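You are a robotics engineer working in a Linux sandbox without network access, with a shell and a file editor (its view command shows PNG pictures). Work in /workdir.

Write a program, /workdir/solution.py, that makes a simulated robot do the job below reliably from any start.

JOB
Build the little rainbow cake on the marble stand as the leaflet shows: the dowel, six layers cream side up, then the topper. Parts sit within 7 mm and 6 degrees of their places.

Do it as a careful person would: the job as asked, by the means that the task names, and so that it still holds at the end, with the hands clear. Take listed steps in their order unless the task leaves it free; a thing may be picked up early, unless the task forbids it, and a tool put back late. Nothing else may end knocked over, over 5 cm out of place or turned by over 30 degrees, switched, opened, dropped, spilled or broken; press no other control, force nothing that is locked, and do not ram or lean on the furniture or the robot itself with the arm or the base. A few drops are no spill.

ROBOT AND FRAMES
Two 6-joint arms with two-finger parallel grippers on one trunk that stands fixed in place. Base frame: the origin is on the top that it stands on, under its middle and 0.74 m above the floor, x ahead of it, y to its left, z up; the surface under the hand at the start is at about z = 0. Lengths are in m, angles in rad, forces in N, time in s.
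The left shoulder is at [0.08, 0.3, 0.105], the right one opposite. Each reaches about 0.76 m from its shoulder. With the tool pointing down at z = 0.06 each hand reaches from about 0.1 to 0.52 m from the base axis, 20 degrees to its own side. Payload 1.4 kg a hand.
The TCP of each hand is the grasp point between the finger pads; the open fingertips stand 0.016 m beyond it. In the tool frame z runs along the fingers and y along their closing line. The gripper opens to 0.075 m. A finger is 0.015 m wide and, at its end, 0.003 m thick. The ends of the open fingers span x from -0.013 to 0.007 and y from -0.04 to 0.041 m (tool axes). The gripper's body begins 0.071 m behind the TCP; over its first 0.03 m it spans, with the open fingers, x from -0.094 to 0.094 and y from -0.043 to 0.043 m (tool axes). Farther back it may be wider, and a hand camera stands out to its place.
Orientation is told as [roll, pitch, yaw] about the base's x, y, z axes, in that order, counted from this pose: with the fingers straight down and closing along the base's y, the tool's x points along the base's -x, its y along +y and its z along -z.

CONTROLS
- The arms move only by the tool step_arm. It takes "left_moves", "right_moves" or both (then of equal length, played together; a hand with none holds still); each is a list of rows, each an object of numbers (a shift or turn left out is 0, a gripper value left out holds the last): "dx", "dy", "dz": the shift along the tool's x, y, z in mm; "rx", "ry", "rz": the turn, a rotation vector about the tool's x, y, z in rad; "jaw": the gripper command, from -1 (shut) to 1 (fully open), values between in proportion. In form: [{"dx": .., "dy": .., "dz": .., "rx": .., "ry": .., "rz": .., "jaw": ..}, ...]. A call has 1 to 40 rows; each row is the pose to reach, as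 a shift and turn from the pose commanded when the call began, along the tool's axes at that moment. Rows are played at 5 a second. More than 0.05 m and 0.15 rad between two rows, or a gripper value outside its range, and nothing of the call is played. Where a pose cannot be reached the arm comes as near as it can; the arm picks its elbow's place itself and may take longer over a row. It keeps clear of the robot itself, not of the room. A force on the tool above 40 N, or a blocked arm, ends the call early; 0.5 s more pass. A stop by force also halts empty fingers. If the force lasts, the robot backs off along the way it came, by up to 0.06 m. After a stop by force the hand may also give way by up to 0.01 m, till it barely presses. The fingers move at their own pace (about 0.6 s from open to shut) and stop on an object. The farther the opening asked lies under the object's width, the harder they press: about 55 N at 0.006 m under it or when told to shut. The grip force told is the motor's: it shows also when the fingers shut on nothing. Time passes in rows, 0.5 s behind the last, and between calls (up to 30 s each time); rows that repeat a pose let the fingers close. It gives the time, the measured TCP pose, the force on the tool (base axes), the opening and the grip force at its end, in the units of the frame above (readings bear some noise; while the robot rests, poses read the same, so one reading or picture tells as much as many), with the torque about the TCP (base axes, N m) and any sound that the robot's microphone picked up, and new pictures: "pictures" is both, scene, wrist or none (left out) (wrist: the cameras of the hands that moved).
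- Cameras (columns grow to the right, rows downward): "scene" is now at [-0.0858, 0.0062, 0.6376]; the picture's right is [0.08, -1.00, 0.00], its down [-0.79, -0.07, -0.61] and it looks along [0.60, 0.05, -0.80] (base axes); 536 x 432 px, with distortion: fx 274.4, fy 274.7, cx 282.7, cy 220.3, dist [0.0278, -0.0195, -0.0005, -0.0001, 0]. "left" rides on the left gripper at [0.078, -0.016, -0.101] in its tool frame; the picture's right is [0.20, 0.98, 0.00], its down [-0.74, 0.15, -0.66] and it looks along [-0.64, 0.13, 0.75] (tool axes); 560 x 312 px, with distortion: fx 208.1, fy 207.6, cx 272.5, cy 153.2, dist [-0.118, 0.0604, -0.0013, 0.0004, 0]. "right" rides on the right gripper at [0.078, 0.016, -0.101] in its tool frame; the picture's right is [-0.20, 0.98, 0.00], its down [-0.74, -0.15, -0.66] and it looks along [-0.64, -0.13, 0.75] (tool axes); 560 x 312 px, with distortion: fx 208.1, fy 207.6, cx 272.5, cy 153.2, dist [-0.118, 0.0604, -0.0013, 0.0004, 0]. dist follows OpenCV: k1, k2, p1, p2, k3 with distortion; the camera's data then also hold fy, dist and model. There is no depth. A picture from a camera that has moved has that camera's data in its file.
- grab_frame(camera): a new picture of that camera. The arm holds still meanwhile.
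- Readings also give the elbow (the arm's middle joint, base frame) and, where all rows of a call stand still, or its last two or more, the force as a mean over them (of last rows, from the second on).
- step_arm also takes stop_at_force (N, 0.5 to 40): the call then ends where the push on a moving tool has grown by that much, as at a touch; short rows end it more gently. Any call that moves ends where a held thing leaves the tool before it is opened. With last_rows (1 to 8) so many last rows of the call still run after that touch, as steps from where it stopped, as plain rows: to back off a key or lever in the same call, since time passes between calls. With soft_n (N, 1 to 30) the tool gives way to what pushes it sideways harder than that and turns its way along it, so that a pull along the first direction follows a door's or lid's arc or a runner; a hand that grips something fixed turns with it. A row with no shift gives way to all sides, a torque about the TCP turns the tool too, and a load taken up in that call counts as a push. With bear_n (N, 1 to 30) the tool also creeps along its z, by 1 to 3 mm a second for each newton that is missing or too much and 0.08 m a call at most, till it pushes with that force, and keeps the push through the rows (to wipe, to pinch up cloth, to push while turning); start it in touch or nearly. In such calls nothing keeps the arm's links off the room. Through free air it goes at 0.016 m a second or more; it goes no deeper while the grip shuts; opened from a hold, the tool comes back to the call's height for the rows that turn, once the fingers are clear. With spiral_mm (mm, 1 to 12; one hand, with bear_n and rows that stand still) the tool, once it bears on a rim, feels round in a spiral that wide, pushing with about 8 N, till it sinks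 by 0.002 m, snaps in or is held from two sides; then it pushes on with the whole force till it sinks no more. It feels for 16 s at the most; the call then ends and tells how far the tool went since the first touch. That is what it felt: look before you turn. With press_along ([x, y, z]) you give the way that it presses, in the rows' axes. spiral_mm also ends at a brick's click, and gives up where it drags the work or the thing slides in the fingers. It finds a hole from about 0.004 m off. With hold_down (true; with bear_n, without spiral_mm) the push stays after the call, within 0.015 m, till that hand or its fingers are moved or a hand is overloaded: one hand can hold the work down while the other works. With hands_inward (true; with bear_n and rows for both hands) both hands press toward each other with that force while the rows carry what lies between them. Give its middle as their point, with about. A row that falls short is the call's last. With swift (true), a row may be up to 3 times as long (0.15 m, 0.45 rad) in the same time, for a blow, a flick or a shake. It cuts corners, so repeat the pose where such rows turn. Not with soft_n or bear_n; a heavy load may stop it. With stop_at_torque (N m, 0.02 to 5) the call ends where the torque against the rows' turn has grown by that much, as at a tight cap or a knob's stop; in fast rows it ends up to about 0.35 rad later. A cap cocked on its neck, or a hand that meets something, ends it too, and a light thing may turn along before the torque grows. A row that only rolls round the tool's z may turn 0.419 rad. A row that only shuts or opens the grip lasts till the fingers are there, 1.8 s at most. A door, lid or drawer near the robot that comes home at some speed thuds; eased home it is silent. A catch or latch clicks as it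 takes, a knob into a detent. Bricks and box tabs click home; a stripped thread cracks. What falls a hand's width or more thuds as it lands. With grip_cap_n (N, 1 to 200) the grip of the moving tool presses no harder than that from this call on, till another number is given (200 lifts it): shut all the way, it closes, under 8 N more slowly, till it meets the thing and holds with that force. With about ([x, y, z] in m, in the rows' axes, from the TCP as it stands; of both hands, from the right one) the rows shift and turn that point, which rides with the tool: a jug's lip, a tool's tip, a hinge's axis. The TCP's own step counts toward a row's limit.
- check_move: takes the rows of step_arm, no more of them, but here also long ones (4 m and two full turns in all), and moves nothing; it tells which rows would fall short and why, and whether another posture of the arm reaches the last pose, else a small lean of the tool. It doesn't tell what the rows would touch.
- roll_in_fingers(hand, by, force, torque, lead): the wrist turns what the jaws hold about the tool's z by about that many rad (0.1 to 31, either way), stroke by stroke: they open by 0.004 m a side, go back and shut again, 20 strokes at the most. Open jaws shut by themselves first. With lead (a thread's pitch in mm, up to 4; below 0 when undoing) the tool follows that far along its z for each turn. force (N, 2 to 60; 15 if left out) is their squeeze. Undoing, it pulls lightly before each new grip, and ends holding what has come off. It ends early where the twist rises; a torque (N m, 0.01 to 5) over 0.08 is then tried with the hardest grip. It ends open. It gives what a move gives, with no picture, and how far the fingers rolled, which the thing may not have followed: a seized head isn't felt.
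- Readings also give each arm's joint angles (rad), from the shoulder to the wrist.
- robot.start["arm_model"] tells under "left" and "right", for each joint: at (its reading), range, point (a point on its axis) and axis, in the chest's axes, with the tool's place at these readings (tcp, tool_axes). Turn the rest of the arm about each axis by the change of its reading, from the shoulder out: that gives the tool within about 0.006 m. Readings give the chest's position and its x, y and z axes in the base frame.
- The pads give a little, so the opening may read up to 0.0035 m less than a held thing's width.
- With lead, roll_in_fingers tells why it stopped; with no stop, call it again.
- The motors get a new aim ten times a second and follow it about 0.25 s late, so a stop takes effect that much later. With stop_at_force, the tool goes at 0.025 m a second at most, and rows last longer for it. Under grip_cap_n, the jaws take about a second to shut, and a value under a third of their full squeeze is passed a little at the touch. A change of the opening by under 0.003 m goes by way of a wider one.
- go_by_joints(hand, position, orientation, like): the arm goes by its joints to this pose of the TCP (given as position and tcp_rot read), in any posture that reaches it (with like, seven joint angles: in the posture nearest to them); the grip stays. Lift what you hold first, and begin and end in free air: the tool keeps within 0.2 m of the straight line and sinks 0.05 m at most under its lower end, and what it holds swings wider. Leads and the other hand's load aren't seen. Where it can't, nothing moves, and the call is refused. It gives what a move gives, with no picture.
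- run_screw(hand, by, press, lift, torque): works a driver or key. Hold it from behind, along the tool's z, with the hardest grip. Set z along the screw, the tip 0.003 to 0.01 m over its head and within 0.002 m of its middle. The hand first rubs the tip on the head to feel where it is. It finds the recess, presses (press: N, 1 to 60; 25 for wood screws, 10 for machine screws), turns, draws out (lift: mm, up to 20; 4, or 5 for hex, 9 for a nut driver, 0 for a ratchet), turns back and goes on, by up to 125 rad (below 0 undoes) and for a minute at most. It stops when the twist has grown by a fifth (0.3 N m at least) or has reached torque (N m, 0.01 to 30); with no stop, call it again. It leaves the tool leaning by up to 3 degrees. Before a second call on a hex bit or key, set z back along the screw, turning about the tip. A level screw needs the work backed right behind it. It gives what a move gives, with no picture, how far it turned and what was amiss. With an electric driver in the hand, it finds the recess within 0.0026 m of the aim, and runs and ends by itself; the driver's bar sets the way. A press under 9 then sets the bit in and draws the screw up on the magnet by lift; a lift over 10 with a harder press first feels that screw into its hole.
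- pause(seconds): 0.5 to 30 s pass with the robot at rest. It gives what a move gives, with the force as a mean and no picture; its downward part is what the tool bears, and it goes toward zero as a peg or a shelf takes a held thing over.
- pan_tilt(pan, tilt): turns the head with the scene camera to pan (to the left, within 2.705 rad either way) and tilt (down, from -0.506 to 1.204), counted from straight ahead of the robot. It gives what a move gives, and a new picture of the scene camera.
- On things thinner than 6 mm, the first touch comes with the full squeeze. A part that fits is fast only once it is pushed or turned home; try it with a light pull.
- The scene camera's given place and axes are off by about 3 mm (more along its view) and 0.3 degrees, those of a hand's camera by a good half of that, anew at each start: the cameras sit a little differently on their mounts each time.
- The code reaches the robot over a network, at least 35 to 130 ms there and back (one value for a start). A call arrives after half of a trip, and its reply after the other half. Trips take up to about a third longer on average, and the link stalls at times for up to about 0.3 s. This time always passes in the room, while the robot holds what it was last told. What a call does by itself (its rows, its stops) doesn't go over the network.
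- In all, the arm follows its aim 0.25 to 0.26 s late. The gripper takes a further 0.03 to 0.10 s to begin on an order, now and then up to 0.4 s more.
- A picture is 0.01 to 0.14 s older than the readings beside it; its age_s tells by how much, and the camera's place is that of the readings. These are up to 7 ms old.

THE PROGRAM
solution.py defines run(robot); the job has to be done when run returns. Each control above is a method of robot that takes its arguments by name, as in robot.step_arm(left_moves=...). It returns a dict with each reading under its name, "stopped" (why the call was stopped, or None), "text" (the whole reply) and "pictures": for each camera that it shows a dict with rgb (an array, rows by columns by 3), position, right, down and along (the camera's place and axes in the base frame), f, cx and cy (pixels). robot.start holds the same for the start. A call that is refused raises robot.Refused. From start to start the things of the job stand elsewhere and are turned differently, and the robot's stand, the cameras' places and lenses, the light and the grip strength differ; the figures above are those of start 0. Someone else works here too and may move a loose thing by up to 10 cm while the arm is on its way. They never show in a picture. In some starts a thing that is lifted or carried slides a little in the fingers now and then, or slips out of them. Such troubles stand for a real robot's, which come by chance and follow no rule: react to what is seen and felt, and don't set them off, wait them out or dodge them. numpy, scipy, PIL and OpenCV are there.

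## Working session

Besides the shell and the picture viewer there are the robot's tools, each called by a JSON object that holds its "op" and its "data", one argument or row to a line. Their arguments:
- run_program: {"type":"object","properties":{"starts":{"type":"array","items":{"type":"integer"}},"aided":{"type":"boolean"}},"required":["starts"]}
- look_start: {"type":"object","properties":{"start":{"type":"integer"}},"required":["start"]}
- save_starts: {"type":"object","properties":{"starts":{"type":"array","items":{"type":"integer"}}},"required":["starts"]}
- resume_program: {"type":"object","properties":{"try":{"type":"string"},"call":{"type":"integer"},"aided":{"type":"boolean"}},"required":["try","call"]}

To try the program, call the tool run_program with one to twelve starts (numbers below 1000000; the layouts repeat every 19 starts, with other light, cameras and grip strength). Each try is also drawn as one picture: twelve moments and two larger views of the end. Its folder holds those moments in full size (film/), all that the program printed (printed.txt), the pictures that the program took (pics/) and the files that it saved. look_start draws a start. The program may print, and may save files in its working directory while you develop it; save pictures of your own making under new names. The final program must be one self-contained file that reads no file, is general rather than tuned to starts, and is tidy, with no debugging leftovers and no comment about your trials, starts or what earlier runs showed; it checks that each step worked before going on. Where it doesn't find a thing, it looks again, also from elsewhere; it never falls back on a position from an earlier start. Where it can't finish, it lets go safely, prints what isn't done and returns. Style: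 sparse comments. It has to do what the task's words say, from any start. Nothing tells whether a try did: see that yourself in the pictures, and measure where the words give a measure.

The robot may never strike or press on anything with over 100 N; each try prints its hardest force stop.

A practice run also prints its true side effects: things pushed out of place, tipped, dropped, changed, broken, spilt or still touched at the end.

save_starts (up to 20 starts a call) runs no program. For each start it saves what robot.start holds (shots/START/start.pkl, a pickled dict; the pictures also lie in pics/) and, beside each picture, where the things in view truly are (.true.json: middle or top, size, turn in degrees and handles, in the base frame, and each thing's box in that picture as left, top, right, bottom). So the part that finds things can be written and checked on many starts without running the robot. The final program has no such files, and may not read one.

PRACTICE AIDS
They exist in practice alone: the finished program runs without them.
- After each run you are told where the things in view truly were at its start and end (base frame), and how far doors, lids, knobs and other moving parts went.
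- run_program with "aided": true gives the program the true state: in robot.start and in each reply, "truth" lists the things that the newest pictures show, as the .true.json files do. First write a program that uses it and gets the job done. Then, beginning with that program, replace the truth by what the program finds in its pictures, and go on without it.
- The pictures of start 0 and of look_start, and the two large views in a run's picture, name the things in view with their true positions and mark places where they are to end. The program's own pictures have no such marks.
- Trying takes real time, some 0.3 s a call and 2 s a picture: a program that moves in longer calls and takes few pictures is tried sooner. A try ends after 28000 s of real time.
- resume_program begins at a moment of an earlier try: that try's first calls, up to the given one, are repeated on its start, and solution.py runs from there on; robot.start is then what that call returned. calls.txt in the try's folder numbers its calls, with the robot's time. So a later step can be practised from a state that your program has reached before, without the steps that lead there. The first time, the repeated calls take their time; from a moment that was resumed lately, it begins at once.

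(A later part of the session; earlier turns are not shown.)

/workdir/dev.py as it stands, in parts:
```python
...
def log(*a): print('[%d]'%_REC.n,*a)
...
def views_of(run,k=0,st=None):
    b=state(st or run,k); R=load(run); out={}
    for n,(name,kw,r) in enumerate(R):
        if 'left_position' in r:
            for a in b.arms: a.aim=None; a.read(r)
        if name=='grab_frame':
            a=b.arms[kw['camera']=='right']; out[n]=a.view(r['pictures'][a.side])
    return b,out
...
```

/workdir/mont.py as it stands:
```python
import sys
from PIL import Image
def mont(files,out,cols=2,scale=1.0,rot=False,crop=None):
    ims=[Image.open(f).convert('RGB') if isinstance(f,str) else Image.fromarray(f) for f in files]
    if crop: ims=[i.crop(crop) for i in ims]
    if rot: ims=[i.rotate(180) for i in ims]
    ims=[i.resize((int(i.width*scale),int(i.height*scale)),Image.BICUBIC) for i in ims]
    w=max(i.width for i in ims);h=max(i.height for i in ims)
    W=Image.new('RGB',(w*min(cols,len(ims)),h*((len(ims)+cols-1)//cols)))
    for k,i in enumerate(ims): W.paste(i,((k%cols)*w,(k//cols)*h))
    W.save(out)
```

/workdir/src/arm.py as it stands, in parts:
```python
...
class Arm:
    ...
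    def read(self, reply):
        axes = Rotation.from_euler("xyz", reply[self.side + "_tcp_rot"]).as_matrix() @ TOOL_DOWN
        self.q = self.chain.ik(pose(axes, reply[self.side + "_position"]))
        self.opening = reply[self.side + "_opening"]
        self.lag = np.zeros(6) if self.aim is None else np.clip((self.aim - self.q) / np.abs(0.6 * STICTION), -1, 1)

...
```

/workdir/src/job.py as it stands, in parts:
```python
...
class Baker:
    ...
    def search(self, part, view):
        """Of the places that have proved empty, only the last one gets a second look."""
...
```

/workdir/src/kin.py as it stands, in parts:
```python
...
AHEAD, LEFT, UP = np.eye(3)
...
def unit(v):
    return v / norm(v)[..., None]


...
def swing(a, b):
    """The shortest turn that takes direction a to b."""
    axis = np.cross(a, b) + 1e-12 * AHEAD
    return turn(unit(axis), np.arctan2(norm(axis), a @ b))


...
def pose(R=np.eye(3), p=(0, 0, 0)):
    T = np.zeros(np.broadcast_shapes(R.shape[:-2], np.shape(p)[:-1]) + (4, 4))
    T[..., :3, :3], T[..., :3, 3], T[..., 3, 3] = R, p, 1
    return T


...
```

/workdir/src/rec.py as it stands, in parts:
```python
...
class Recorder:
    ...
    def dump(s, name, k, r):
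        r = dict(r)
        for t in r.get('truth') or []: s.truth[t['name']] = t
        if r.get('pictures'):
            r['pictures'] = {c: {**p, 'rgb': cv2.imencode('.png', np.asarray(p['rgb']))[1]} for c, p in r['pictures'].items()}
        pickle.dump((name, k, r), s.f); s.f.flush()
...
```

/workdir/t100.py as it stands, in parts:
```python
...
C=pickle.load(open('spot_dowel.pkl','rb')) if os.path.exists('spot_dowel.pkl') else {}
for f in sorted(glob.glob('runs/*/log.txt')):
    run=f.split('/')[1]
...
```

```bash
cd /workdir && cat src/job.py
```

```text
PARKED = (-0.45, 0.25, 0.19, 0.5, 0.0)
LOOKOUTS = [(0.1, 0.2, 0.16, 0.3, 0.9), (0.6, 0.2, 0.15, 0.22, -0.6), (0.75, 0.24, 0.17, 0.55, 0.1)]


def posture(arm, inward, reach, z, lean, twist):
    """Joint angles for a pose told from the arm's foot, the same for both arms but mirrored."""
    sense = -np.sign(arm.chain.foot[1])
    p = np.r_[arm.chain.foot[:2], z] + turn(UP, sense * inward)[:, 0] * reach
    return arm.solve(pose(tool_axes(sense * (inward + twist), lean), p), 0.01)


class Baker:
    def __init__(self, robot):
        self.rig = Rig(robot)
        self.arms, self.room = self.rig.arms, Room(self.rig)
        self.calibration = Calibration(self.arms)
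        self.parts = [Dowel("dowel", 0), *(Layer(name, k) for k, name in enumerate(ORDER, 1)), Topper("topper", len(ORDER) + 1)]
        self.placed = 0
        self.marks, self.mouths, self.practised = {}, {}, set()
        self.busy = self.hold = self.width = self.grasp_cost = None

    def hindered(self, arm, goal, opening):
        other = self.rig.other(arm)
        return apart(arm.body(goal, opening), other.body(other.q)) < 0.025 or self.room.route(arm, goal, opening)[1] > 0.006

    def go(self, arm, goal, opening=None, insist=True):
        """Travel through free air; with insist, the other arm makes way if it has to."""
        if not reached(goal):
            raise Trouble("a pose is out of reach")
        if np.abs(goal - arm.aim).max() < 0.02 and abs((opening or arm.opening) - arm.opening) < 0.003:
            return
        other, widest = self.rig.other(arm), max(opening or 0, arm.opening)
        if insist and self.hindered(arm, goal, widest):
            self.go(other, posture(other, *PARKED), insist=False)
        rows, lack = self.room.route(arm, goal, widest)
        log('way', arm.side, len(rows), 'lack', mm(lack)) if lack > 0 else 0
        if lack > 0.02:
            raise Trouble("there is no clear way")
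        self.rig.move(arm, rows, goal, opening=opening)

    def stow(self, arm):
        if arm.aim is not None and self.room.board:
            self.go(arm, posture(arm, *PARKED), insist=False)
        self.rig.anchor(arm, posture(arm, *PARKED))

    def park(self):
        idle, busy = sorted(self.arms, key=lambda arm: arm is self.busy)
        try:
            self.stow(idle)
        except Trouble:
            idle, busy = busy, idle
            self.stow(idle)
        self.stow(busy)

    def mouth(self):
        return self.calibration.x[self.marks["mouth"]].copy()

    def note_cake(self, stand):
        things, self.room.stand = self.room.things, stand
        things["stand"] = Cylinder(pose(p=stand * [1, 1, 0]), STAND_R, STAND_TOP)
        if self.placed:
            things["dowel"] = Cylinder(pose(p=stand), 0.009, POLE)
            crown = (self.placed == len(self.parts)) * (TOPPER_H - PIN_L - LAYER_H)
            things["cake"] = Cylinder(pose(p=stand), LAYER_R, (self.placed - 1) * LAYER_H + crown)

    def note_part(self, part, T):
        middle = apply(T, part.middle)
        R = swing(T[:3, 2], UP) @ T[:3, :3] if T[2, 2] > np.cos(part.plumb) else T[:3, :3]
        part.T = pose(R, middle - R @ part.middle)
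        self.room.things[part.name] = part.solid()

    def note_layers(self, view, layers, gate):
        """Keep the loose layers as solids and as landmarks; one that lies farther off than gate has been moved."""
        sighted = []
        for name, found in layers.items():
            top, mark = apply(found.T, SPONGE_H * UP), self.marks.get(name)
            if name in ORDER[:max(self.placed - (self.hold is None), 0)] or found.match < 0.85 and mark:
                continue
            if mark is None or norm(top - self.calibration.x[mark]) > gate + 0.15 * norm(top - view.T[:3, 3]) ** 2:
                log('new place of', name, mm(found.p))
                level = 0.003 if -0.008 < self.room.off_board(top) < 0.04 or view.arm else 0.0007
                self.marks[name] = self.calibration.landmark(top, [0.006, 0.006, level])
                self.room.things[name] = Cylinder(found.T, LAYER_R, LAYER_H)
                if name in ORDER:
                    self.note_part(self.parts[1 + ORDER.index(name)], found.T)
            sighted.append((self.marks[name], top, True))
        if view.arm:
            self.calibration.add(view, sighted)

    def covered(self, view, skip, more=()):
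        """Mask of the things that are known."""
        hulls = [*more, *(solid.hull for name, solid in self.room.things.items() if name not in (*skip, "trunk", "leaflet"))]
        mask = np.any([masked(view, hull) for hull in hulls if apply(inv(view.T), hull)[:, 2].min() > 0.02], 0)
        return ndimage.binary_dilation(mask | view.robot, iterations=2)

    def take_stock(self, view):
        """Enter the furniture, the stand and the layers that a picture of the scene camera shows."""
        room, board, leaflet = self.room, find_board(view), find_leaflet(view)
        if board:
            room.board = Box(shifted(board.T, -0.05 * UP), BOARD_HALF + 0.05 * UP)
        if leaflet:
            room.things["leaflet"] = leaflet
        view.screen = self.rig.screen = room.things.get("leaflet")
        stand = room.board and find_stand(view, room)
        log('stock', board and (mm(board.p), round(board.match, 2)), leaflet and mm(leaflet.hull.mean(0)), stand and (mm(stand.p), round(stand.match, 2)))
        if stand and (room.stand is None or norm(stand.p - room.stand) > 0.015):
            self.note_cake(stand.p)
            self.marks["mouth"] = self.calibration.landmark(stand.p + (self.placed > 0) * POLE * UP, [0.007, 0.007, 0.0007])
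            self.practised.clear()
        if room.board and room.stand is not None:
            self.note_layers(view, find_layers(view, room, ([0.01, 0.01, 0.0005], 0.2)), -0.06)
            cloth = find_cloth(view, self.covered(view, ["cloth"]))
            if cloth:
                room.things["cloth"] = cloth
            return True

    def search(self, part, view):
        """Of the places that have proved empty, only the last one gets a second look."""
        props = ["stand", "rest", *(TINTS if part.lifts and part is self.parts[-1] else ())]
        found = part.search(view, self.room, self.covered(view, [part.name, *props], part.empty[:-1]))
        log('search', part.name, found and (mm(found.p), mm(found.axis)), truth(part))
        if found:
            self.note_part(part, found.T)
        return found

    def lookouts(self):
        """Pictures of the table from the head and then, once the arms are calibrated, from the hands."""
        self.park()
        for pan in (0.0, -0.5, 0.5):
            view = self.rig.overlook(pan)
            if self.take_stock(view):
                yield view
        if not self.room.board or self.room.stand is None:
            raise Trouble("the board with the stand is not to be seen")
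        for arm, spec in itertools.product(self.arms, LOOKOUTS * bool(self.calibration.sightings)):
            self.go(arm, posture(arm, *spec), NARROW)
            yield self.rig.look(arm)

    def survey(self, *wanted):
        """Look from one place after another till the wanted parts are found."""
        for view in self.lookouts():
            wanted = [part for part in wanted if not self.search(part, view)]
            if not wanted:
                return True

    def calibrate(self):
        views = {arm: [] for arm in self.arms}
        for spec in LOOKOUTS:
            paths = {arm: spaced(arm, [arm.aim, posture(arm, *spec)]) for arm in views}
            self.rig.play({arm: np.vstack([path, path[-1]]) for arm, path in paths.items()})
            for arm in views:
                views[arm].append(self.rig.look(arm))
        for arm in views:
            arm.find_mount(views[arm])
            for view in views[arm]:
                layers = find_layers(view, self.room)
                self.note_layers(view, {name: layers[name] for name in layers if name in self.marks}, 0.07)
        self.calibration.solve((200, 50, 20, 10, 5, 5))

    def inspect(self, arm, part):
        """Measure the part from close by."""
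        view = self.rig.look(arm)
        layers = find_layers(view, self.room)
        self.note_layers(view, layers, 0.016)
        self.calibration.solve()
        before, view.T = view.T, arm.tool() @ arm.mount
        found = Fit(view.T @ inv(before) @ layers[part.name].T) if part.name in layers else part.spot(view, part.T)
        log('spot', mm(view.T[:3, 3] - before[:3, 3]), found and (mm(found.p), mm(found.axis), round(found.match, 2)), 'was', mm(part.T[:3, 3]), truth(part))
        if not found:
            part.empty.append(part.solid().hull)
            raise Trouble("it is not where it was")
        self.note_part(part, found.T)

    def tell_ends(self, dowel):
        """Look along a fallen dowel to learn which end has the bore."""
        middle, axis = apply(dowel.T, dowel.middle), dowel.T[:3, 2]
        for arm in sorted(self.arms, key=lambda arm: -abs(unit(middle - arm.chain.foot) @ axis)):
            other = self.rig.other(arm)
            q = self.room.viewpoint(arm, middle, along(axis, [-0.07, 0.07]), other.body(other.q), across(axis), 0.6)
            if q is None:
                continue
            self.go(arm, q, NARROW)
            view = self.rig.look(arm)
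            found = dowel.spot(view, dowel.T)
            facing = found and unit(view.T[:3, 3] - middle) @ found.axis
            if found and abs(facing) > 0.3:
                flip = pose(turn(AHEAD, np.pi), DOWEL_L * UP)
                T = found.T if facing > 0 else found.T @ flip
                log('ends', arm.side, round(facing, 2), round(found.match, 2), round(bore_darkness(view, T), 2))
                return self.note_part(dowel, T if bore_darkness(view, T) > 0.22 else T @ flip)
        raise Trouble("its ends are not to be seen")

    def approach(self, part, planner):
        """Hover where the best grasp begins and measure the part from there; returns that grasp's index."""
        arm = None
        for reluctance in (0, 0.7, 1.5, 3, 6):
            option = planner.choose(arm, reluctance)
            if option.arm is None:
                raise Trouble("there is no way to grasp it")
            tool, opening = part.T @ part.grasps[option.index], gape(part.widths[option.index])
            change = part.backed(tool) - option.arm.tool()
            log('choose', part.name, option.arm.side, round(option.cost, 2), 'lean', round(part.lean[option.index], 2), 'width', mm([opening, part.grips[option.index]]), 'q', option.arm.solve(tool))
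            if option.arm is arm and norm(change[:3, 3]) < 0.03 and np.abs(change).max() < 0.3:
                if abs(arm.opening - opening) > 0.004:
                    self.rig.grip(arm, opening)
                return option.index
            arm = self.busy = option.arm
            other, stations = self.rig.other(arm), planner.stations(arm, tool)
            if not reached(stations).all() or apart(other.body(other.q), arm.body(stations, WIDE)) < 0.05:
                self.go(other, posture(other, *PARKED), insist=False)
            self.go(arm, arm.solve(part.backed(tool), 0.04), opening)
            self.inspect(arm, part)
        raise Trouble("it does not stay in one place")

    def pick(self, part, planner):
        index = self.approach(part, planner)
        rig, arm, grasp, width = self.rig, self.busy, part.grasps[index], part.grips[index]
        part.missed.append(part.T @ grasp)
        far, near = (part.backed(part.T @ grasp, share) for share in (0.7, 0.17))
        rows, higher = np.vstack([line(arm, arm.tool(), far), line(arm, far, near)]), 0.0
        for tolerance in (0.0033, 0.0037, 0.0045, 0.0055):
            goal = shifted(part.T @ grasp, higher * UP)
            rig.settle(arm, shaken(np.vstack([rows, line(arm, arm.tool(rows[-1]), goal, 0.0025)])))
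            # A fingertip that bears on the table holds the joints back.
            higher += 0.6 * (0.005 - higher) * (np.abs(arm.aim - arm.q).max() > 0.025)
            view = rig.look(arm)
            found = part.spot(view, part.T) if part.number == 0 else part.check(view, part.T)
            moved = found and apply(found.T, part.middle) - apply(part.T, part.middle)
            if not found or norm(moved) > 0.025 or norm(found.axis - part.T[:3, 2]) > 0.35:
                log('at grasp', found and (mm(moved), mm(found.axis), round(found.match, 2)), truth(part))
                raise Trouble("it is not between the fingers")
            if norm(moved) > 0.01 and self.room.distance(arm, arm.body(arm.q) + moved, [part.name]).min() < 0:
                raise Trouble("it lies too near to something else")
            part.T = shifted(part.T, moved)
            off, rows = (inv(arm.tool()) @ part.T @ grasp)[:3, 3], [arm.q]
            log('at grasp', mm(found.p), mm(found.axis), round(found.match, 2), 'off', mm(off), 'lag', mm(arm.aim - arm.q), truth(part))
            if np.abs(off * [1.1, 0.8, 1]).max() < tolerance:
                break
        else:
            raise Trouble("the fingers do not get round it")
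        if part.number == 0 and part.lies():
            self.lower(arm.tool(), 0.008)
        hold = shifted(inv(arm.tool()) @ part.T, -off[1] * LEFT)
        rig.grip(arm, 0)
        log('opening', mm(arm.opening), truth(part))
        if abs(arm.opening + 0.0013 - width) > 0.002 + 0.07 * width:
            part.empty += [part.solid().hull] * (arm.opening < 0.002)
            raise Trouble("the fingers missed it")
        self.width, self.grasp_cost = arm.opening, part.costs[index]
        part.missed, part.empty, part.lifts = [], [], part.lifts + 1
        self.note_hold(part, hold)
        self.room.things.pop(part.name, None)
        self.marks.pop(part.name, None)
        rig.glide(arm, shifted(arm.tool(), part.lift * UP), 0.006)

    def note_hold(self, part, hold):
        self.hold = None if hold is None else part.squared(hold)
        self.busy.load = np.zeros((0, 3)) if hold is None else apply(hold, part.shape.hull)

    def lower(self, goal, most):
        """Slide down to the goal, and on by at most that much till the part bears; returns how far it stays above."""
        arm = self.busy
        for beyond in np.minimum(np.arange(0.005, most + 0.006, 0.007), most):
            rows = line(arm, arm.tool(), shifted(goal, -beyond * UP), 0.005)
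            self.rig.move(arm, shaken(np.vstack([rows, [rows[-1]] * 4])))
            above = (arm.tool() - goal)[2, 3]
            log('lowered', mm((arm.tool() - goal)[:3, 3]), 'beyond', mm(beyond))
            if above + beyond > 0.0025:
                break
        return above

    def release(self, part):
        arm = self.busy
        T = arm.tool()
        self.rig.grip(arm, gape(self.width))
        self.note_hold(part, None)
        self.rig.glide(arm, part.backed(T), 0.01)

    def lay_down(self, part, T):
        arm = self.busy
        log('lay down at', mm(T[:3, 3]), mm(T[:3, 2]))
        self.go(arm, arm.solve(shifted(T @ inv(self.hold), part.lift * UP), 0.04))
        if self.lower(T @ inv(self.hold), 0.012) > 0.024:
            raise Trouble("something is in the way where it was to be laid down")
        T = arm.tool() @ self.hold
        self.release(part)
        self.note_part(part, T)

    def follow(self, part, reach):
        """A picture of the holding hand and then one of the other, each with the held part as found in it."""
        arm, watcher = self.busy, self.rig.other(self.busy)
        view, shift = self.rig.look(arm), self.mouths[watcher] - self.mouths[arm]
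        found = part.check(view, arm.tool() @ self.hold)
        yield view, found
        view = self.rig.look(watcher)
        yield view, part.track(view, shifted(found.T, shift), reach)

    def sight(self, part, reach, first):
        """Where both hands' cameras show the held part and the mouth of its place, in the holding arm's frame.

        At first the mouth may lie outside the holding hand's picture; the third result tells whether both saw it.
        """
        arm, seen, mouths, views, sure = self.busy, [], [], [], True
        for view, found in self.follow(part, reach + 0.004):
            a = view.arm
            if not found:
                raise Trouble(f"the {a.side} hand does not see it in the fingers")
            hidden = ndimage.binary_dilation(masked(view, apply(found.T, part.shape.hull)), iterations=3)
            mouth = find_mouth(view, part.number, self.mouths[a], reach, hidden)
            if first and a is arm and not (mouth and view.project(mouth.p)[1] > 8):
                mouth, sure = Fit(pose(p=self.mouths[a])), False
            if not mouth and a is arm and part.depth > 0.04:
                mouth = best_of([trace_pole(view, pose(p=self.mouths[a]), part.depth, 0.015, hidden)], 0.3)
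            if not mouth:
                raise Trouble(f"the {a.side} hand does not see its place")
            self.mouths[a] = mouth.p
            log('  ', a.side, 'held', mm(found.p), mm(found.axis), round(found.match, 2), 'mouth', mm(mouth.p), mm(mouth.axis), round(mouth.match, 2))
            seen.append(found), mouths.append(mouth), views.append(view)
        if part.number == 0 and seen[1].p[2] - mouths[1].p[2] > 0.018:
            seen[1] = Fit(slide_to_end(views[1], seen[1].T))
        rays, to = ([found.p - view.T[:3, 3] for found, view in zip(fits, views)] for fits in (mouths, seen))
        sides = np.vstack([across(np.array(rays)), np.cross(across(rays[1]), unit(rays[1]))])
        offset = np.linalg.solve(sides, (sides * [*to, to[1]]).sum(1))
        axis, before = unit(np.cross(*np.cross([found.axis for found in seen], rays))), (arm.tool() @ self.hold)[:3, 2]
        change = axis * np.sign(axis[2]) - before
        axis = before + change * max(0.5, 1 - 0.02 / norm(change))
        rise = np.cross(sides[0], unit(rays[0]))
        slid = rise @ (to[0] - offset)
        log('   resid', mm(slid))
        if abs(slid) > 0.015:
            raise Trouble("the hands' cameras disagree on where it is")
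        # The topper is too small to tell its own distance from the camera.
        end = mouths[0].p + offset if sure and part is self.parts[-1] else seen[0].p - slid / rise[2] * UP
        self.note_hold(part, inv(arm.tool()) @ pose(swing(seen[0].axis, axis) @ seen[0].T[:3, :3], end))
        now = arm.tool() @ self.hold
        self.mouths[arm], self.views = now[:3, 3] - offset, views
        return now, self.mouths[arm], sure

    def in_line(self, part):
        """Whether both hands' cameras show the held part upright and in line with its place."""
        for view, found in self.follow(part, 0.01):
            mouth = self.mouths[view.arm]
            side = across(mouth - view.T[:3, 3])
            log('   in line', view.arm.side, found and (mm((found.p - mouth) @ side), mm(found.axis @ side), mm(found.p - mouth)[2], round(found.match, 2)))
            if not found or abs((found.p - mouth) @ side) > 0.005 or abs(found.axis @ side) > 0.23:
                return False
        return True

    def engage(self, part):
        """Line the part up over the mouth and sink it a little way in, by the shoulder alone so that it keeps its line."""
        rig, arm, sure = self.rig, self.busy, False
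        for attempt in range(9):
            now, mouth, sure = self.sight(part, 0.01 if sure else 0.03, attempt == 0)
            offset, upright = now[:3, 3] - mouth, swing(now[:3, 2], UP) @ now[:3, :3]
            _, joints, axes = arm.chain.frames(arm.q)
            sink = np.cross(axes[1], now[:3, 3] - joints[1])
            miss = offset - sink * offset[2] / sink[2]
            log('offset', mm(offset), 'miss', mm(miss[:2]), 'axis', mm(now[:2, 2]), 'mouth', mm(mouth), truth(part), truth(self.parts[0]) if part.number else '')
            level = norm(now[:2, 2]) < 0.05 + 0.005 * attempt
            if sure and level and norm(miss) < 0.0012 + 0.0001 * attempt and offset[2] < NEAR + 0.009:
                before, q = arm.tool(), arm.aim.copy()
                q[1] = arm.q[1] + STICTION[1] + (offset[2] + 0.01) / -sink[2]
                rig.move(arm, np.linspace(arm.aim, q, 9)[1:], q)
                depth = mouth[2] - (arm.tool() @ self.hold)[2, 3]
                log('sunk to', mm(depth), 'lag', mm(arm.aim - arm.q))
                if depth > 0.0055 and self.in_line(part):
                    return pose(upright, mouth)
                rig.move(arm, np.linspace(arm.aim, arm.solve(shifted(before, 0.008 * UP), 0), 4)[1:])
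            height = offset[2] if NEAR < offset[2] < NEAR + 0.005 else NEAR
            goal = pose(upright, mouth + sink * height / sink[2]) @ inv(self.hold)
            rig.settle(arm, shaken(line(arm, arm.tool(), goal)))
        raise Trouble("it will not go in")

    def place(self, part, planner, misses):
        """Put the held part in its place, or else lay it down for a better grasp."""
        rig, arm, watcher = self.rig, self.busy, self.rig.other(self.busy)
        grasps, widths, regrasp = inv(self.hold)[None], np.array([self.width]), misses >= 2
        direct = planner.seat(arm, grasps, widths)
        direct.cost += self.grasp_cost
        layover = planner.layover(arm, grasps, widths, np.zeros(1)) if regrasp or direct.cost > EASY else Option()
        log('seat cost', round(direct.cost, 2), 'layover', round(layover.cost, 2))
        if layover.cost < min(direct.cost + regrasp * HARD, HOPELESS):
            return self.lay_down(part, layover.T)
        if misses >= 4 or np.isinf(direct.cost):
            self.lay_down(part, planner.set_aside(arm, self.hold))
            raise Trouble("it cannot be put in place with this grasp")
        seat = direct.T
        down, over = part.reach_down(grasps[0]), shifted(seat, HOVER * UP)
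        tools = shifted(seat, along(UP, [HOVER, -down / 2, -down]))
        busy = arm.body(arm.solve(np.vstack([tools, part.backed(tools[1:])]), -1), gape(self.width))
        viewpoint = self.room.viewpoint(watcher, planner.mouth, part.watched, busy, planner.mouth - (seat @ arm.mount)[:3, 3], part.slope)
        if viewpoint is None:
            raise Trouble("the other hand has nowhere to watch from")
        parked = np.abs(watcher.aim - posture(watcher, *PARKED)).max() < 0.1
        if not parked and not self.hindered(watcher, viewpoint, watcher.opening):
            self.go(watcher, viewpoint, NARROW, insist=False)
        self.go(arm, arm.solve(over, 0.04))
        self.go(watcher, viewpoint, NARROW, insist=False)
        self.mouths = {a: planner.mouth for a in self.arms}
        if (arm, type(part)) in self.practised:
            rig.settle(arm, shaken(line(arm, arm.tool(), shifted(seat, (NEAR + 0.004) * UP))))
        T = self.engage(part)
        for view in self.views:
            self.calibration.add(view, [(self.marks["mouth"], self.mouths[view.arm], view.arm is arm)])
        down = part.reach_down(inv(self.hold))
        above = self.lower(shifted(T, -down * UP) @ inv(self.hold), 0.012 * (down >= part.depth))
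        if down - above < min(0.014, down - 0.005):
            raise Trouble("it does not slide home")
        self.release(part)
        if not self.confirm(part):
            raise Trouble("it does not sit in its place")
        self.practised.add((arm, type(part)))
        return True

    def sees_seated(self, arm, part, mouth, reach):
        view = self.rig.look(arm)
        miss = part.seat_miss(view, mouth, reach)
        log('confirm', arm.side, miss is not None and mm(miss), truth(part))
        return miss is not None and norm(np.cross(miss, unit(mouth - view.T[:3, 3]))) < 0.6 * reach

    def confirm(self, part):
        return any(self.sees_seated(arm, part, self.mouths[arm], 0.012) for arm in (self.rig.other(self.busy), self.busy))

    def verdicts(self, part):
        """Whether each hand, from a side of its own, sees the part in its place."""
        self.survey()
        top = self.room.stand + POLE * UP
        for arm, other in itertools.permutations(self.arms):
            q = self.room.viewpoint(arm, top, self.parts[1].watched, other.body(other.q), top - other.chain.foot, Part.slope)
            if q is not None and not self.hindered(arm, q, arm.opening):
                self.go(arm, q, NARROW)
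                yield self.sees_seated(arm, part, self.mouth(), 0.03)

    def fell_home(self, part):
        """Whether a part that has left the fingers is in its place after all."""
        self.room.things["seat"] = Cylinder(pose(p=self.mouth() - part.depth * UP), part.radius, part.height)
        try:
            verdicts = self.verdicts(part)
            seated = self.mouths and self.confirm(part) or next(verdicts, False) and all(verdicts)
            self.park()
            return seated
        finally:
            del self.room.things["seat"]
            self.mouths = {}

    def get_clear(self, part):
        """Draw the busy hand back from whatever it is at."""
        arm = self.busy
        if self.hold is not None and arm.opening > 0.5 * self.width:
            lack = (self.mouth()[2] if self.mouths else BOARD + 0.03) + part.lift - (arm.tool() @ self.hold)[2, 3]
            if lack > 0.01:
                self.rig.glide(arm, shifted(arm.tool(), lack * UP))
        elif self.hold is not None or arm and self.room.distance(arm, apply(arm.tool(), 0.01 * UP)) < 0.02:
            self.width = max(arm.opening, 0.01)
            self.release(part)

    def recover(self, part):
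        """Get clear after a failed step and look round; tells whether the part is in its place after all."""
        try:
            self.get_clear(part)
        except Trouble:
            self.stow(self.rig.other(self.busy))
            self.get_clear(part)
        if self.hold is None and part.lifts and self.fell_home(part):
            return True
        self.mouths = {}
        if not self.survey(*[part] * (self.hold is None)):
            part.empty = []
            raise Trouble("it is nowhere to be seen")
        if self.hold is None and part.number == 0 and part.lies():
            self.tell_ends(part)

    def add(self, part):
        failed, misses = part.T is None, 0
        for whim in (0, 0, 0.25, -0.25, 0, 0.45, -0.45, 0.1, -0.1, 0.3, -0.3, 0):
            self.arms[0].whim = self.arms[1].whim = whim * failed
            try:
                if failed and self.recover(part):
                    return True
                failed, planner = False, Planner(self.room, part, self.mouth())
                if self.hold is None:
                    misses = 0
                    self.pick(part, planner)
                if self.place(part, planner, misses):
                    return True
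            except FAULTS as trouble:
                failed, misses = True, misses + 1
                print(f"{part.name}: {trouble}")
                log('TROUBLE', part.name, trouble, truth(part), '' if isinstance(trouble, Trouble) else traceback.format_exc())
                trouble_hook(self)

    def prepare(self):
        self.survey(self.parts[0], self.parts[-1])
        self.calibrate()

    def leave(self):
        """Put down what is still held and take the hands away."""
        if self.placed < len(self.parts) and self.busy:
            part = self.parts[self.placed]
            self.get_clear(part)
            if self.hold is not None:
                self.lay_down(part, Planner(self.room, part, self.mouth()).set_aside(self.busy, self.hold))
        self.park()

    def build(self):
        ready = self.room.stand is not None or persist(self.prepare)
        while ready and self.placed < len(self.parts) and self.add(self.parts[self.placed]):
            self.room.things.pop(self.parts[self.placed].name, None)
            self.placed, self.mouths = self.placed + 1, {}
            self.calibration.solve()
            if self.placed == 1:
                self.marks["mouth"] = self.calibration.landmark(self.mouth() + POLE * UP, [0.003, 0.003, 0.001])
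            self.note_cake(self.mouth() - POLE * UP)
            checkpoint(self)
        persist(self.leave)
        left = [part.name for part in self.parts[self.placed:]]
        print("Not put in place: " + ", ".join(left) if left else "The cake is built.")


def persist(step):
    for _ in range(3):
        try:
            step()
            return True
        except FAULTS as trouble:
            print(trouble)


def run(robot):
    Baker(robot).build()
```

```bash
cd /workdir && grep -l "ends " runs/*/printed.txt runs/*/log* 2>/dev/null | head -30; cat lg.sh; cat > t125.py <<'E'
from dev import *
import re,subprocess
ims=[]
for d in sorted(glob.glob('runs/*')):
    run=d.split('/')[1]
    try: txt=subprocess.run(['./lg.sh',run,'200'],capture_output=True,text=True).stdout
    except Exception: continue
    L=txt.split('\n')
    for i,l in enumerate(L):
        if re.search(r'\] ends ',l):
            nxt=[x for x in L[i:] if 'offset' in x][:1]
            print(run,l,'|',nxt[0][-45:] if nxt else '')
E
python3 t125.py
```

```text
runs/029_start46/printed.txt
runs/029_start48/printed.txt
runs/029_start50/printed.txt
runs/030_start54/printed.txt
runs/039_start177/printed.txt
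runs/029_start39/log.txt
runs/029_start44/log.txt
runs/029_start46/log.txt
runs/029_start48/log.txt
runs/029_start50/log.txt
runs/029_start53/log.txt
runs/030_start48/log.txt
runs/030_start49/log.txt
runs/030_start52/log.txt
runs/030_start54/log.txt
runs/035_start128/log.txt
runs/039_start171/log.txt
runs/039_start175/log.txt
runs/039_start177/log.txt
runs/039_start178/log.txt
runs/042_start187/log.txt
runs/042_start188/log.txt
#!/bin/bash
sed 's/np\.[a-z]*[0-9]*//g; s/array//g; s/, /,/g' runs/$1*/log.txt | cut -c1-${2:-210}
029_start39 [29 70s] ends right -0.81 0.94 0.11 | .8,59.8,30.1] ('TRUE',[325,83,132],6,-104.0) 
029_start44 [36 90s] ends right -0.75 1.04 0.09 | 64.3,95.4,42.7] ('TRUE',[253,94,134],2,44.0) 
029_start46 [38 92s] ends left 0.73 1.06 0.3 | 
029_start46 [47 146s] ends left 0.72 1.05 0.36 | 
029_start46 [56 202s] ends left 0.74 1.06 0.34 | 
029_start46 [65 259s] ends left 0.74 1.03 0.23 | 
029_start46 [74 313s] ends left 0.85 1.1 0.34 | 
029_start46 [83 370s] ends left 0.73 1.06 0.45 | 
029_start46 [92 426s] ends left 0.73 1.06 0.41 | 
029_start46 [101 484s] ends left 0.74 1.06 0.31 | 
029_start46 [110 538s] ends left 0.73 1.08 0.37 | 
029_start46 [119 571s] ends left 0.74 1.08 0.28 | 
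029_start48 [38 88s] ends right -0.77 1.07 0.29 | -119.0,47.3] ('TRUE',[185,-121,129],3,166.0) 
029_start48 [125 304s] ends right 0.59 1.06 0.09 | -123.6,51.7] ('TRUE',[186,-117,142],1,166.0) 
029_start50 [40 89s] ends right -0.77 1.1 0.14 | 
029_start53 [31 75s] ends right -0.84 0.99 0.15 | -67.1,33.3] ('TRUE',[404,-46,127],15,-117.0) 
029_start53 [87 241s] ends right -0.74 1.02 0.47 | 0.4,-53.6,45.2] ('TRUE',[399,-50,134],4,4.0) 
030_start48 [30 66s] ends left 0.83 0.66 0.43 | -119.6,47.6] ('TRUE',[190,-122,134],2,-20.0) 
030_start48 [108 271s] ends right 0.63 1.06 0.09 | -116.8,47.6] ('TRUE',[178,-109,139],2,-92.0) 
030_start49 [30 70s] ends left 0.82 0.94 0.44 | 7,-61.7,37.8] ('TRUE',[233,-73,134],1,162.0) 
030_start52 [30 68s] ends right -0.77 1.17 0.08 | ,-47.9,49.3] ('TRUE',[240,-59,119],2,-145.0) 
030_start52 [48 123s] ends right -0.78 1.1 0.08 | ,-47.9,49.3] ('TRUE',[240,-59,119],2,-145.0) 
030_start54 [92 231s] ends right 0.6 0.28 0.0 | 
035_start128 [24 49s] ends right -0.7 0.43 -0.02 | 
035_start128 [42 100s] ends right -0.69 0.46 -0.02 | 
035_start128 [62 190s] ends left 0.8 0.51 0.01 | 
035_start128 [79 321s] ends right -0.7 0.5 -0.02 | 
039_start171 [100 227s] ends right 0.7 0.98 0.32 | .1,46.3,41.5] ('TRUE',[280,29,138],2,-104.0) 
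039_start175 [33 69s] ends left 0.81 0.96 0.42 | ,-33.5,37.9] ('TRUE',[354,-31,147],0,-122.0) 
039_start177 [82 192s] ends left -0.84 0.44 0.19 | 
039_start178 [33 68s] ends left 0.8 0.57 0.01 | 9,60.2,41.3] ('TRUE',[330,51,158],178,-56.0) 
042_start187 [41 84s] ends left 0.82 0.78 0.36 | -130.3,41.2] ('TRUE',[331,-122,140],1,139.0) 
042_start188 [48 90s] ends right -0.84 0.92 0.28 | ,-44.7,39.9] ('TRUE',[350,-51,138],178,26.0) 
```

```bash
cd /workdir && cat src/parts.py | sed -n 1,110p; cat > t126.py <<'E'
from dev import *
import re
out=[]
for f in sorted(glob.glob('runs/*/log.txt')):
    run=f.split('/')[1]
    L=open(f).read().split('\n')
    ns=[(int(re.match(r'\[(\d+)',l).group(1)),l,i) for i,l in enumerate(L) if re.search(r'\] ends ',l)]
    if not ns: continue
    try:
        b,views=views_of(run,0)
    except Exception as e:
        print(run,'no state',e)
        try: b,views=views_of(run,0,'042_start188')
        except Exception as e: print('fail',e); continue
    for n,l,i in ns[:3]:
        s=[x for x in L[:i] if 'search dowel' in x][-1]
        s=re.sub(r'np\.[a-z]*[0-9]*','',s)
        nums=[float(x) for x in re.findall(r'-?\d+\.?\d*',s.split('search dowel')[1])]
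        p,a=np.array(nums[:3])/1000,unit(np.array(nums[3:6]))
        out.append((run,n,views[n],pose(swing(UP,a),p),nums[6:],l))
        print(run,l,nums)
for o in out: o[2].robot; o[2].arm=None
pickle.dump([(r,n,v.__dict__,T,t,l) for r,n,v,T,t,l in out],open('ends.pkl','wb'))
E
timeout 500 python3 t126.py 2>&1 | cut -c1-200; cat src/cam.py
```

```text
HEADINGS, LEANS = circle(24), np.radians(np.arange(-177, 180, 6))
FALLEN = np.vstack([tipped(0, [0, np.pi], 0), tipped(*grid(circle(12), np.radians([35, 90, 145]), [0]))])


def grasp_poses(heading, lean, level, pad):
    R = tool_axes(heading, lean)
    return pose(R, along(UP, level) - times(R, along(UP, pad)))


class Part:
    """A part of the cake. Its origin is the end that goes first onto or into its place, and its z points up there.

    depth is how far it slides from the mouth of its place to its seat. grasps are tool poses in its own frame,
    each with the width that the fingers have to clear and the grip that they then shut on.
    """
    lift, back_off, plumb, slope, facing, rolling = 0.03, 0.055, 0.08, 0.36, 0.0, 0.0

    def __init__(self, name, number):
        self.name, self.number, self.T = name, number, None
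        self.missed, self.empty, self.lifts = [], [], 0

    def lies(self):
        return abs(self.T[2, 2]) < 0.5

    def solid(self):
        return Cylinder(self.T, self.radius, self.height)

    def backed(self, tools, share=1.0):
        return tools @ pose(p=-share * self.back_off * UP)

    def reach_down(self, grasps):
        """How much of the depth the hand can follow."""
        return np.full(grasps.shape[:-2], self.depth)

    def squared(self, hold):
        """The pose in the tool's frame once the pads have had their say."""
        return hold

    def check(self, view, T):
        """Track the part in a picture of the hand whose fingers are round it."""
        return self.track(view, T, 0.014)

    def seat_miss(self, view, mouth, reach):
        """How far from its seat the picture shows the part; None if it isn't there."""
        found = find_mouth(view, self.number + 1, mouth, reach)
        return found and found.p - mouth


class Layer(Part):
    shape, radius, height, middle = LAYER, LAYER_R, LAYER_H, LAYER_H / 2 * UP
    resting, rolling = np.vstack([tipped(0, np.pi / 2, circle(12)), FALLEN[:2]]), 4.0
    heading, lean = grid(HEADINGS, LEANS)
    level = 0.0075 + 0.0035 * np.sign(np.cos(lean))
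    grasps = grasp_poses(heading, lean, level, 0.0097)
    widths = grips = np.full(len(lean), 2 * LAYER_R)
    costs = 3 * np.minimum((lean - 0.66) ** 2, 1)

    def __init__(self, name, number):
        super().__init__(name, number)
        self.depth = POLE - (number - 1) * LAYER_H
        self.watched = np.vstack([ring(LAYER_R, 0.045, 6), ring(LAYER_R, -self.depth - 0.005, 6)])

    def reach_down(self, grasps):
        rise = np.maximum(-grasps[..., 2, 2], 0.1)
        return np.minimum(self.depth, (inv(grasps)[..., 2, 3] - PALM - 0.006) / rise)

    def search(self, view, room, hidden):
        plan = Plan(view, BOARD + LAYER_H, hidden)
        spots = plan.peaks(blur(sponge_hues(self.name)(plan.rgb)[1] * plan.seen, 6), 0.08)
        found = find_layers(view, room).get(self.name) or best_of(self.spot(view, pose(p=p - self.middle)) for p, _ in spots[:3])
        return found and room.rested(view, LAYER, found)

    def spot(self, view, T):
        turns = np.vstack([FALLEN, [T[:3, :3]]])
        guesses = guess_poses(view, LAYER, sponge_hues(self.name), apply(T, self.middle), turns, 0.03, False)
        log('   guesses', [(round(g.match), mm(g.axis)) for g in guesses[:3]])
        least = max(0.8 * guesses[0].match, 90)
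        return best_of([fit_layer(view, guess.T, (0.01, 0.1)) for guess in guesses[:3] if guess.match > least], 0.52)

    def track(self, view, T, reach):
        return track_layer(view, self.name, T, reach, (0.0015, 0.003))

    def check(self, view, T):
        found = track_layer(view, self.name, T, 0.014, (0.004, 0.1), 0.6)
        # The cream makes a layer seem tipped a little toward the camera.
        return found and Fit(pose(turn(across(found.p - view.T[:3, 3]), -0.052) @ found.T[:3, :3], found.p), found.match)


class Dowel(Part):
    shape, radius, height, middle = DOWEL, 0.009, DOWEL_L, DOWEL_L / 2 * UP
    resting = tipped(0, np.pi / 2, circle(12))
    lift, back_off, depth = 0.045, 0.065, SOCKET
    watched = np.vstack([ring(0.025, 0, 6), 0.075 * UP])
    # The fingertips reach past its axis by bite; only the lesser one is to be had while it lies.
    heading, lean, level, bite = grid(HEADINGS, LEANS[np.abs(np.sin(LEANS)) > 0.3], (0.045, 0.055, 0.07, 0.095), (0.004, 0.01))
    grasps = grasp_poses(heading, lean, level, TIP_PAD[2] - (bite - TIP_PAD[0] * np.abs(np.cos(lean))) / np.abs(np.sin(lean)))
    grips = np.full(len(lean), 2 * DOWEL_R)
    widths = grips * (bite > DOWEL_R)
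    shows_foot = (lean > 0) & ((level + 0.02) * np.sin(lean) < 0.066)
    costs = np.where(shows_foot, 2 * (lean - 0.62) ** 2 + 30 * np.abs(level - 0.07) + (bite < DOWEL_R), np.inf)

    def search(self, view, room, hidden):
        found = find_standing_dowel(view, hidden)
        if found and (not self.lifts or room.things["rest"].distance(found.p) < 0.01):
            room.things["rest"] = Box(find_rest(view, np.r_[found.p[:2], REST_TOP]), REST_HALF)
            return found
        found = self.T is not None and find_lying_dowel(view, room, hidden)
        return found and room.rested(view, DOWEL, found)
029_start39 [29 70s] ends right -0.81 0.94 0.11 [337.7, 62.7, 47.0, 719.3, 694.7, 0.0, 386.0, 108.0, 47.0, 90.0, -48.0]
029_start44 [36 90s] ends right -0.75 1.04 0.09 [351.4, -71.0, 13.0, 438.4, 898.8, 0.0, 372.0, -21.0, 13.0, 90.0, 154.0]
029_start46 [38 92s] ends left 0.73 1.06 0.3 [510.2, -164.9, 10.6, 34.9, 999.4, 0.0, 520.0, -113.0, 5.0, 90.0, -1.0]
029_start46 [47 146s] ends left 0.72 1.05 0.36 [510.2, -164.9, 10.6, 34.9, 999.4, 0.0, 520.0, -113.0, 5.0, 90.0, -1.0]
029_start46 [56 202s] ends left 0.74 1.06 0.34 [510.2, -164.9, 10.6, 34.9, 999.4, 0.0, 520.0, -113.0, 5.0, 90.0, -1.0]
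029_start48 [38 88s] ends right -0.77 1.07 0.29 [326.4, -221.0, 13.0, 438.4, 898.8, 0.0, 347.0, -174.0, 13.0, 90.0, -25.0]
029_start48 [125 304s] ends right 0.59 1.06 0.09 [201.8, -489.6, 5.0, 500.0, 866.0, 0.0, 232.0, -440.0, 5.0, 90.0, -31.0]
029_start50 [40 89s] ends right -0.77 1.1 0.14 [469.8, -164.6, 7.3, 173.6, 984.8, 0.0, 481.0, -117.0, 5.0, 90.0, -12.0]
029_start53 [31 75s] ends right -0.84 0.99 0.15 [405.8, -57.1, 47.0, 766.0, 642.8, 0.0, 451.0, -23.0, 47.0, 90.0, -51.0]
029_start53 [87 241s] ends right -0.74 1.02 0.47 [293.9, -8.5, 13.0, 438.4, 898.8, 0.0, 320.0, 43.0, 14.0, 90.0, -24.0]
030_start48 [30 66s] ends left 0.83 0.66 0.43 [412.3, -136.7, 13.0, -669.1, 743.1, 0.0, 367.0, -97.0, 13.0, 90.0, 41.0]
030_start48 [108 271s] ends right 0.63 1.06 0.09 [206.9, -476.9, 5.0, 500.0, 866.0, 0.0, 235.0, -429.0, 5.0, 90.0, 150.0]
030_start49 [30 70s] ends left 0.82 0.94 0.44 [296.2, -93.0, 47.0, -848.0, 529.9, 0.0, 245.0, -62.0, 47.0, 90.0, -121.0]
030_start52 [30 68s] ends right -0.77 1.17 0.08 [250.8, -54.7, 47.0, 34.9, 999.4, 0.0, 248.0, 8.0, 47.0, 90.0, -2.0]
030_start52 [48 123s] ends right -0.78 1.1 0.08 [294.5, -191.5, 13.0, 848.0, 529.9, 0.0, 341.0, -157.0, 13.0, 90.0, -59.0]
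030_start54 [92 231s] ends right 0.6 0.28 0.0 [494.6, -384.5, 13.0, -34.9, 999.4, 0.0, 107.0, -54.0, 5.0, 90.0, -117.0]
035_start128 [24 49s] ends right -0.7 0.43 -0.02 [162.2, -56.1, 13.0, 173.6, 984.8, 0.0, 441.0, -201.0, 74.0, 0.0, -89.0]
035_start128 [42 100s] ends right -0.69 0.46 -0.02 [162.2, -56.1, 13.0, 173.6, 984.8, 0.0, 441.0, -201.0, 74.0, 0.0, -89.0]
035_start128 [62 190s] ends left 0.8 0.51 0.01 [162.2, -56.1, 13.0, 173.6, 984.8, 0.0, 441.0, -201.0, 74.0, 0.0, -89.0]
039_start171 [100 227s] ends right 0.7 0.98 0.32 [179.2, -498.7, 5.0, 500.0, 866.0, 0.0, 213.0, -452.0, 5.0, 90.0, -31.0]
039_start175 [33 69s] ends left 0.81 0.96 0.42 [404.0, -75.0, 47.0, -615.7, 788.0, 0.0, 364.0, -28.0, 47.0, 90.0, 38.0]
039_start177 [82 192s] ends left -0.84 0.44 0.19 [315.0, 61.5, 47.0, 997.6, 69.8, 0.0, 318.0, 58.0, 78.0, 0.0, -58.0]
039_start178 [33 68s] ends left 0.8 0.57 0.01 [358.4, 72.6, 47.0, -559.2, 829.0, 0.0, 342.0, 97.0, 47.0, 90.0, -147.0]
042_start187 [41 84s] ends left 0.82 0.78 0.36 [374.7, -186.7, 47.0, -241.9, 970.3, 0.0, 354.0, -125.0, 47.0, 90.0, 12.0]
042_start188 [48 90s] ends right -0.84 0.92 0.28 [367.7, -43.8, 47.0, 939.7, 342.0, 0.0, 415.0, -35.0, 47.0, 90.0, -72.0]


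def blur(image, sigma):
    return cv2.GaussianBlur(image, (0, 0), sigma, borderType=cv2.BORDER_REPLICATE)


def saturation(rgb):
    return (rgb.max(-1) - rgb.min(-1)) / (rgb.max(-1) + 10)


def plainness(rgb):
    return np.clip((0.36 - saturation(rgb)) / 0.14, 0, 1)


def balanced(rgb):
    """The picture with its pale, plain areas brought to one tint and brightness."""
    some, tint = blur(rgb, 1.5)[::4, ::4], [1.04, 1.0, 0.96]
    white = np.percentile(some.min(-1), 90) + 1
    plain = some[(saturation(some) < 0.22) & (some.min(-1) > 0.6 * white)]
    cast = np.median(np.vstack([plain / plain.mean(-1, keepdims=True), [tint] * 500]), 0)
    return rgb * (tint / cast * np.clip(170 / white, 0.8, 1.4)).astype(np.float32)


class View:
    """One picture with its lens; T is the camera's pose in the base frame. Nothing is sought behind the screen."""

    def __init__(self, picture):
        self.rgb = balanced(np.asarray(picture["rgb"], np.float32))
        self.h, self.w = self.rgb.shape[:2]
        self.f = np.array([picture["f"], picture.get("fy", picture["f"])])
        self.c = np.array([picture["cx"], picture["cy"]])
        self.dist = np.array(picture.get("dist", np.zeros(5)), float)
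        axes = np.array([picture["right"], picture["down"], picture["along"]]).T
        self.told = pose(Rotation.from_matrix(axes).as_matrix(), picture["position"])
        self.T, self.arm, self.screen = self.told, None, None
        self.robot = self.dark_masses()

    def dark_masses(self):
        """Mask of the robot's black parts."""
        smooth = blur(self.rgb, 0.8)
        high, low = smooth.max(-1), smooth.min(-1)
        dark = ((high < 0.5 * np.percentile(low, 90)) & (high - low < 0.2 * high + 4)).astype(np.uint8)
        _, labels, stats, _ = cv2.connectedComponentsWithStats(cv2.morphologyEx(dark, cv2.MORPH_OPEN, np.ones((3, 3))))
        large = stats[:, cv2.CC_STAT_AREA] > 700
        large[0] = False
        return cv2.dilate(large[labels].astype(np.uint8), np.ones((5, 5))) > 0

    def pixels(self, local):
        x, y = np.moveaxis(np.clip(local[..., :2] / np.maximum(local[..., 2:], 1e-3), -3, 3), -1, 0)
        k1, k2, p1, p2, k3 = self.dist
        r2 = x * x + y * y
        k = 1 + r2 * (k1 + r2 * (k2 + r2 * k3))
        u = x * k + 2 * p1 * x * y + p2 * (r2 + 2 * x * x)
        v = y * k + p1 * (r2 + 2 * y * y) + 2 * p2 * x * y
        return np.stack([u, v], -1) * self.f + self.c

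    def project(self, points):
        return self.pixels(apply(inv(self.T), points))

    def rays(self, uv):
        """Unit rays in the camera's axes."""
        uv = np.asarray(uv, float)
        K = np.array([[self.f[0], 0, self.c[0]], [0, self.f[1], self.c[1]], [0, 0, 1]])
        xy = cv2.undistortPoints(uv.reshape(-1, 1, 2), K, self.dist).reshape(uv.shape)
        return unit(np.concatenate([xy, np.ones(uv.shape[:-1] + (1,))], -1))

    def at_height(self, uv, z):
        d = self.rays(uv) @ self.T[:3, :3].T
        return self.T[:3, 3] + d * (z - self.T[2, 3]) / d[..., 2:]

    def inside(self, uv, margin=0):
        return np.all((uv >= margin) & (uv <= np.array([self.w, self.h]) - 1 - margin), -1)


def sample(view, points, image=None):
    uv = view.project(points).astype(np.float32)
    flat = uv.reshape(len(uv), -1, 2)
    image = view.rgb if image is None else image
    values = cv2.remap(image, flat[..., 0], flat[..., 1], cv2.INTER_LINEAR, borderMode=cv2.BORDER_REPLICATE)
    return values.reshape(uv.shape[:-1] + image.shape[2:])
```

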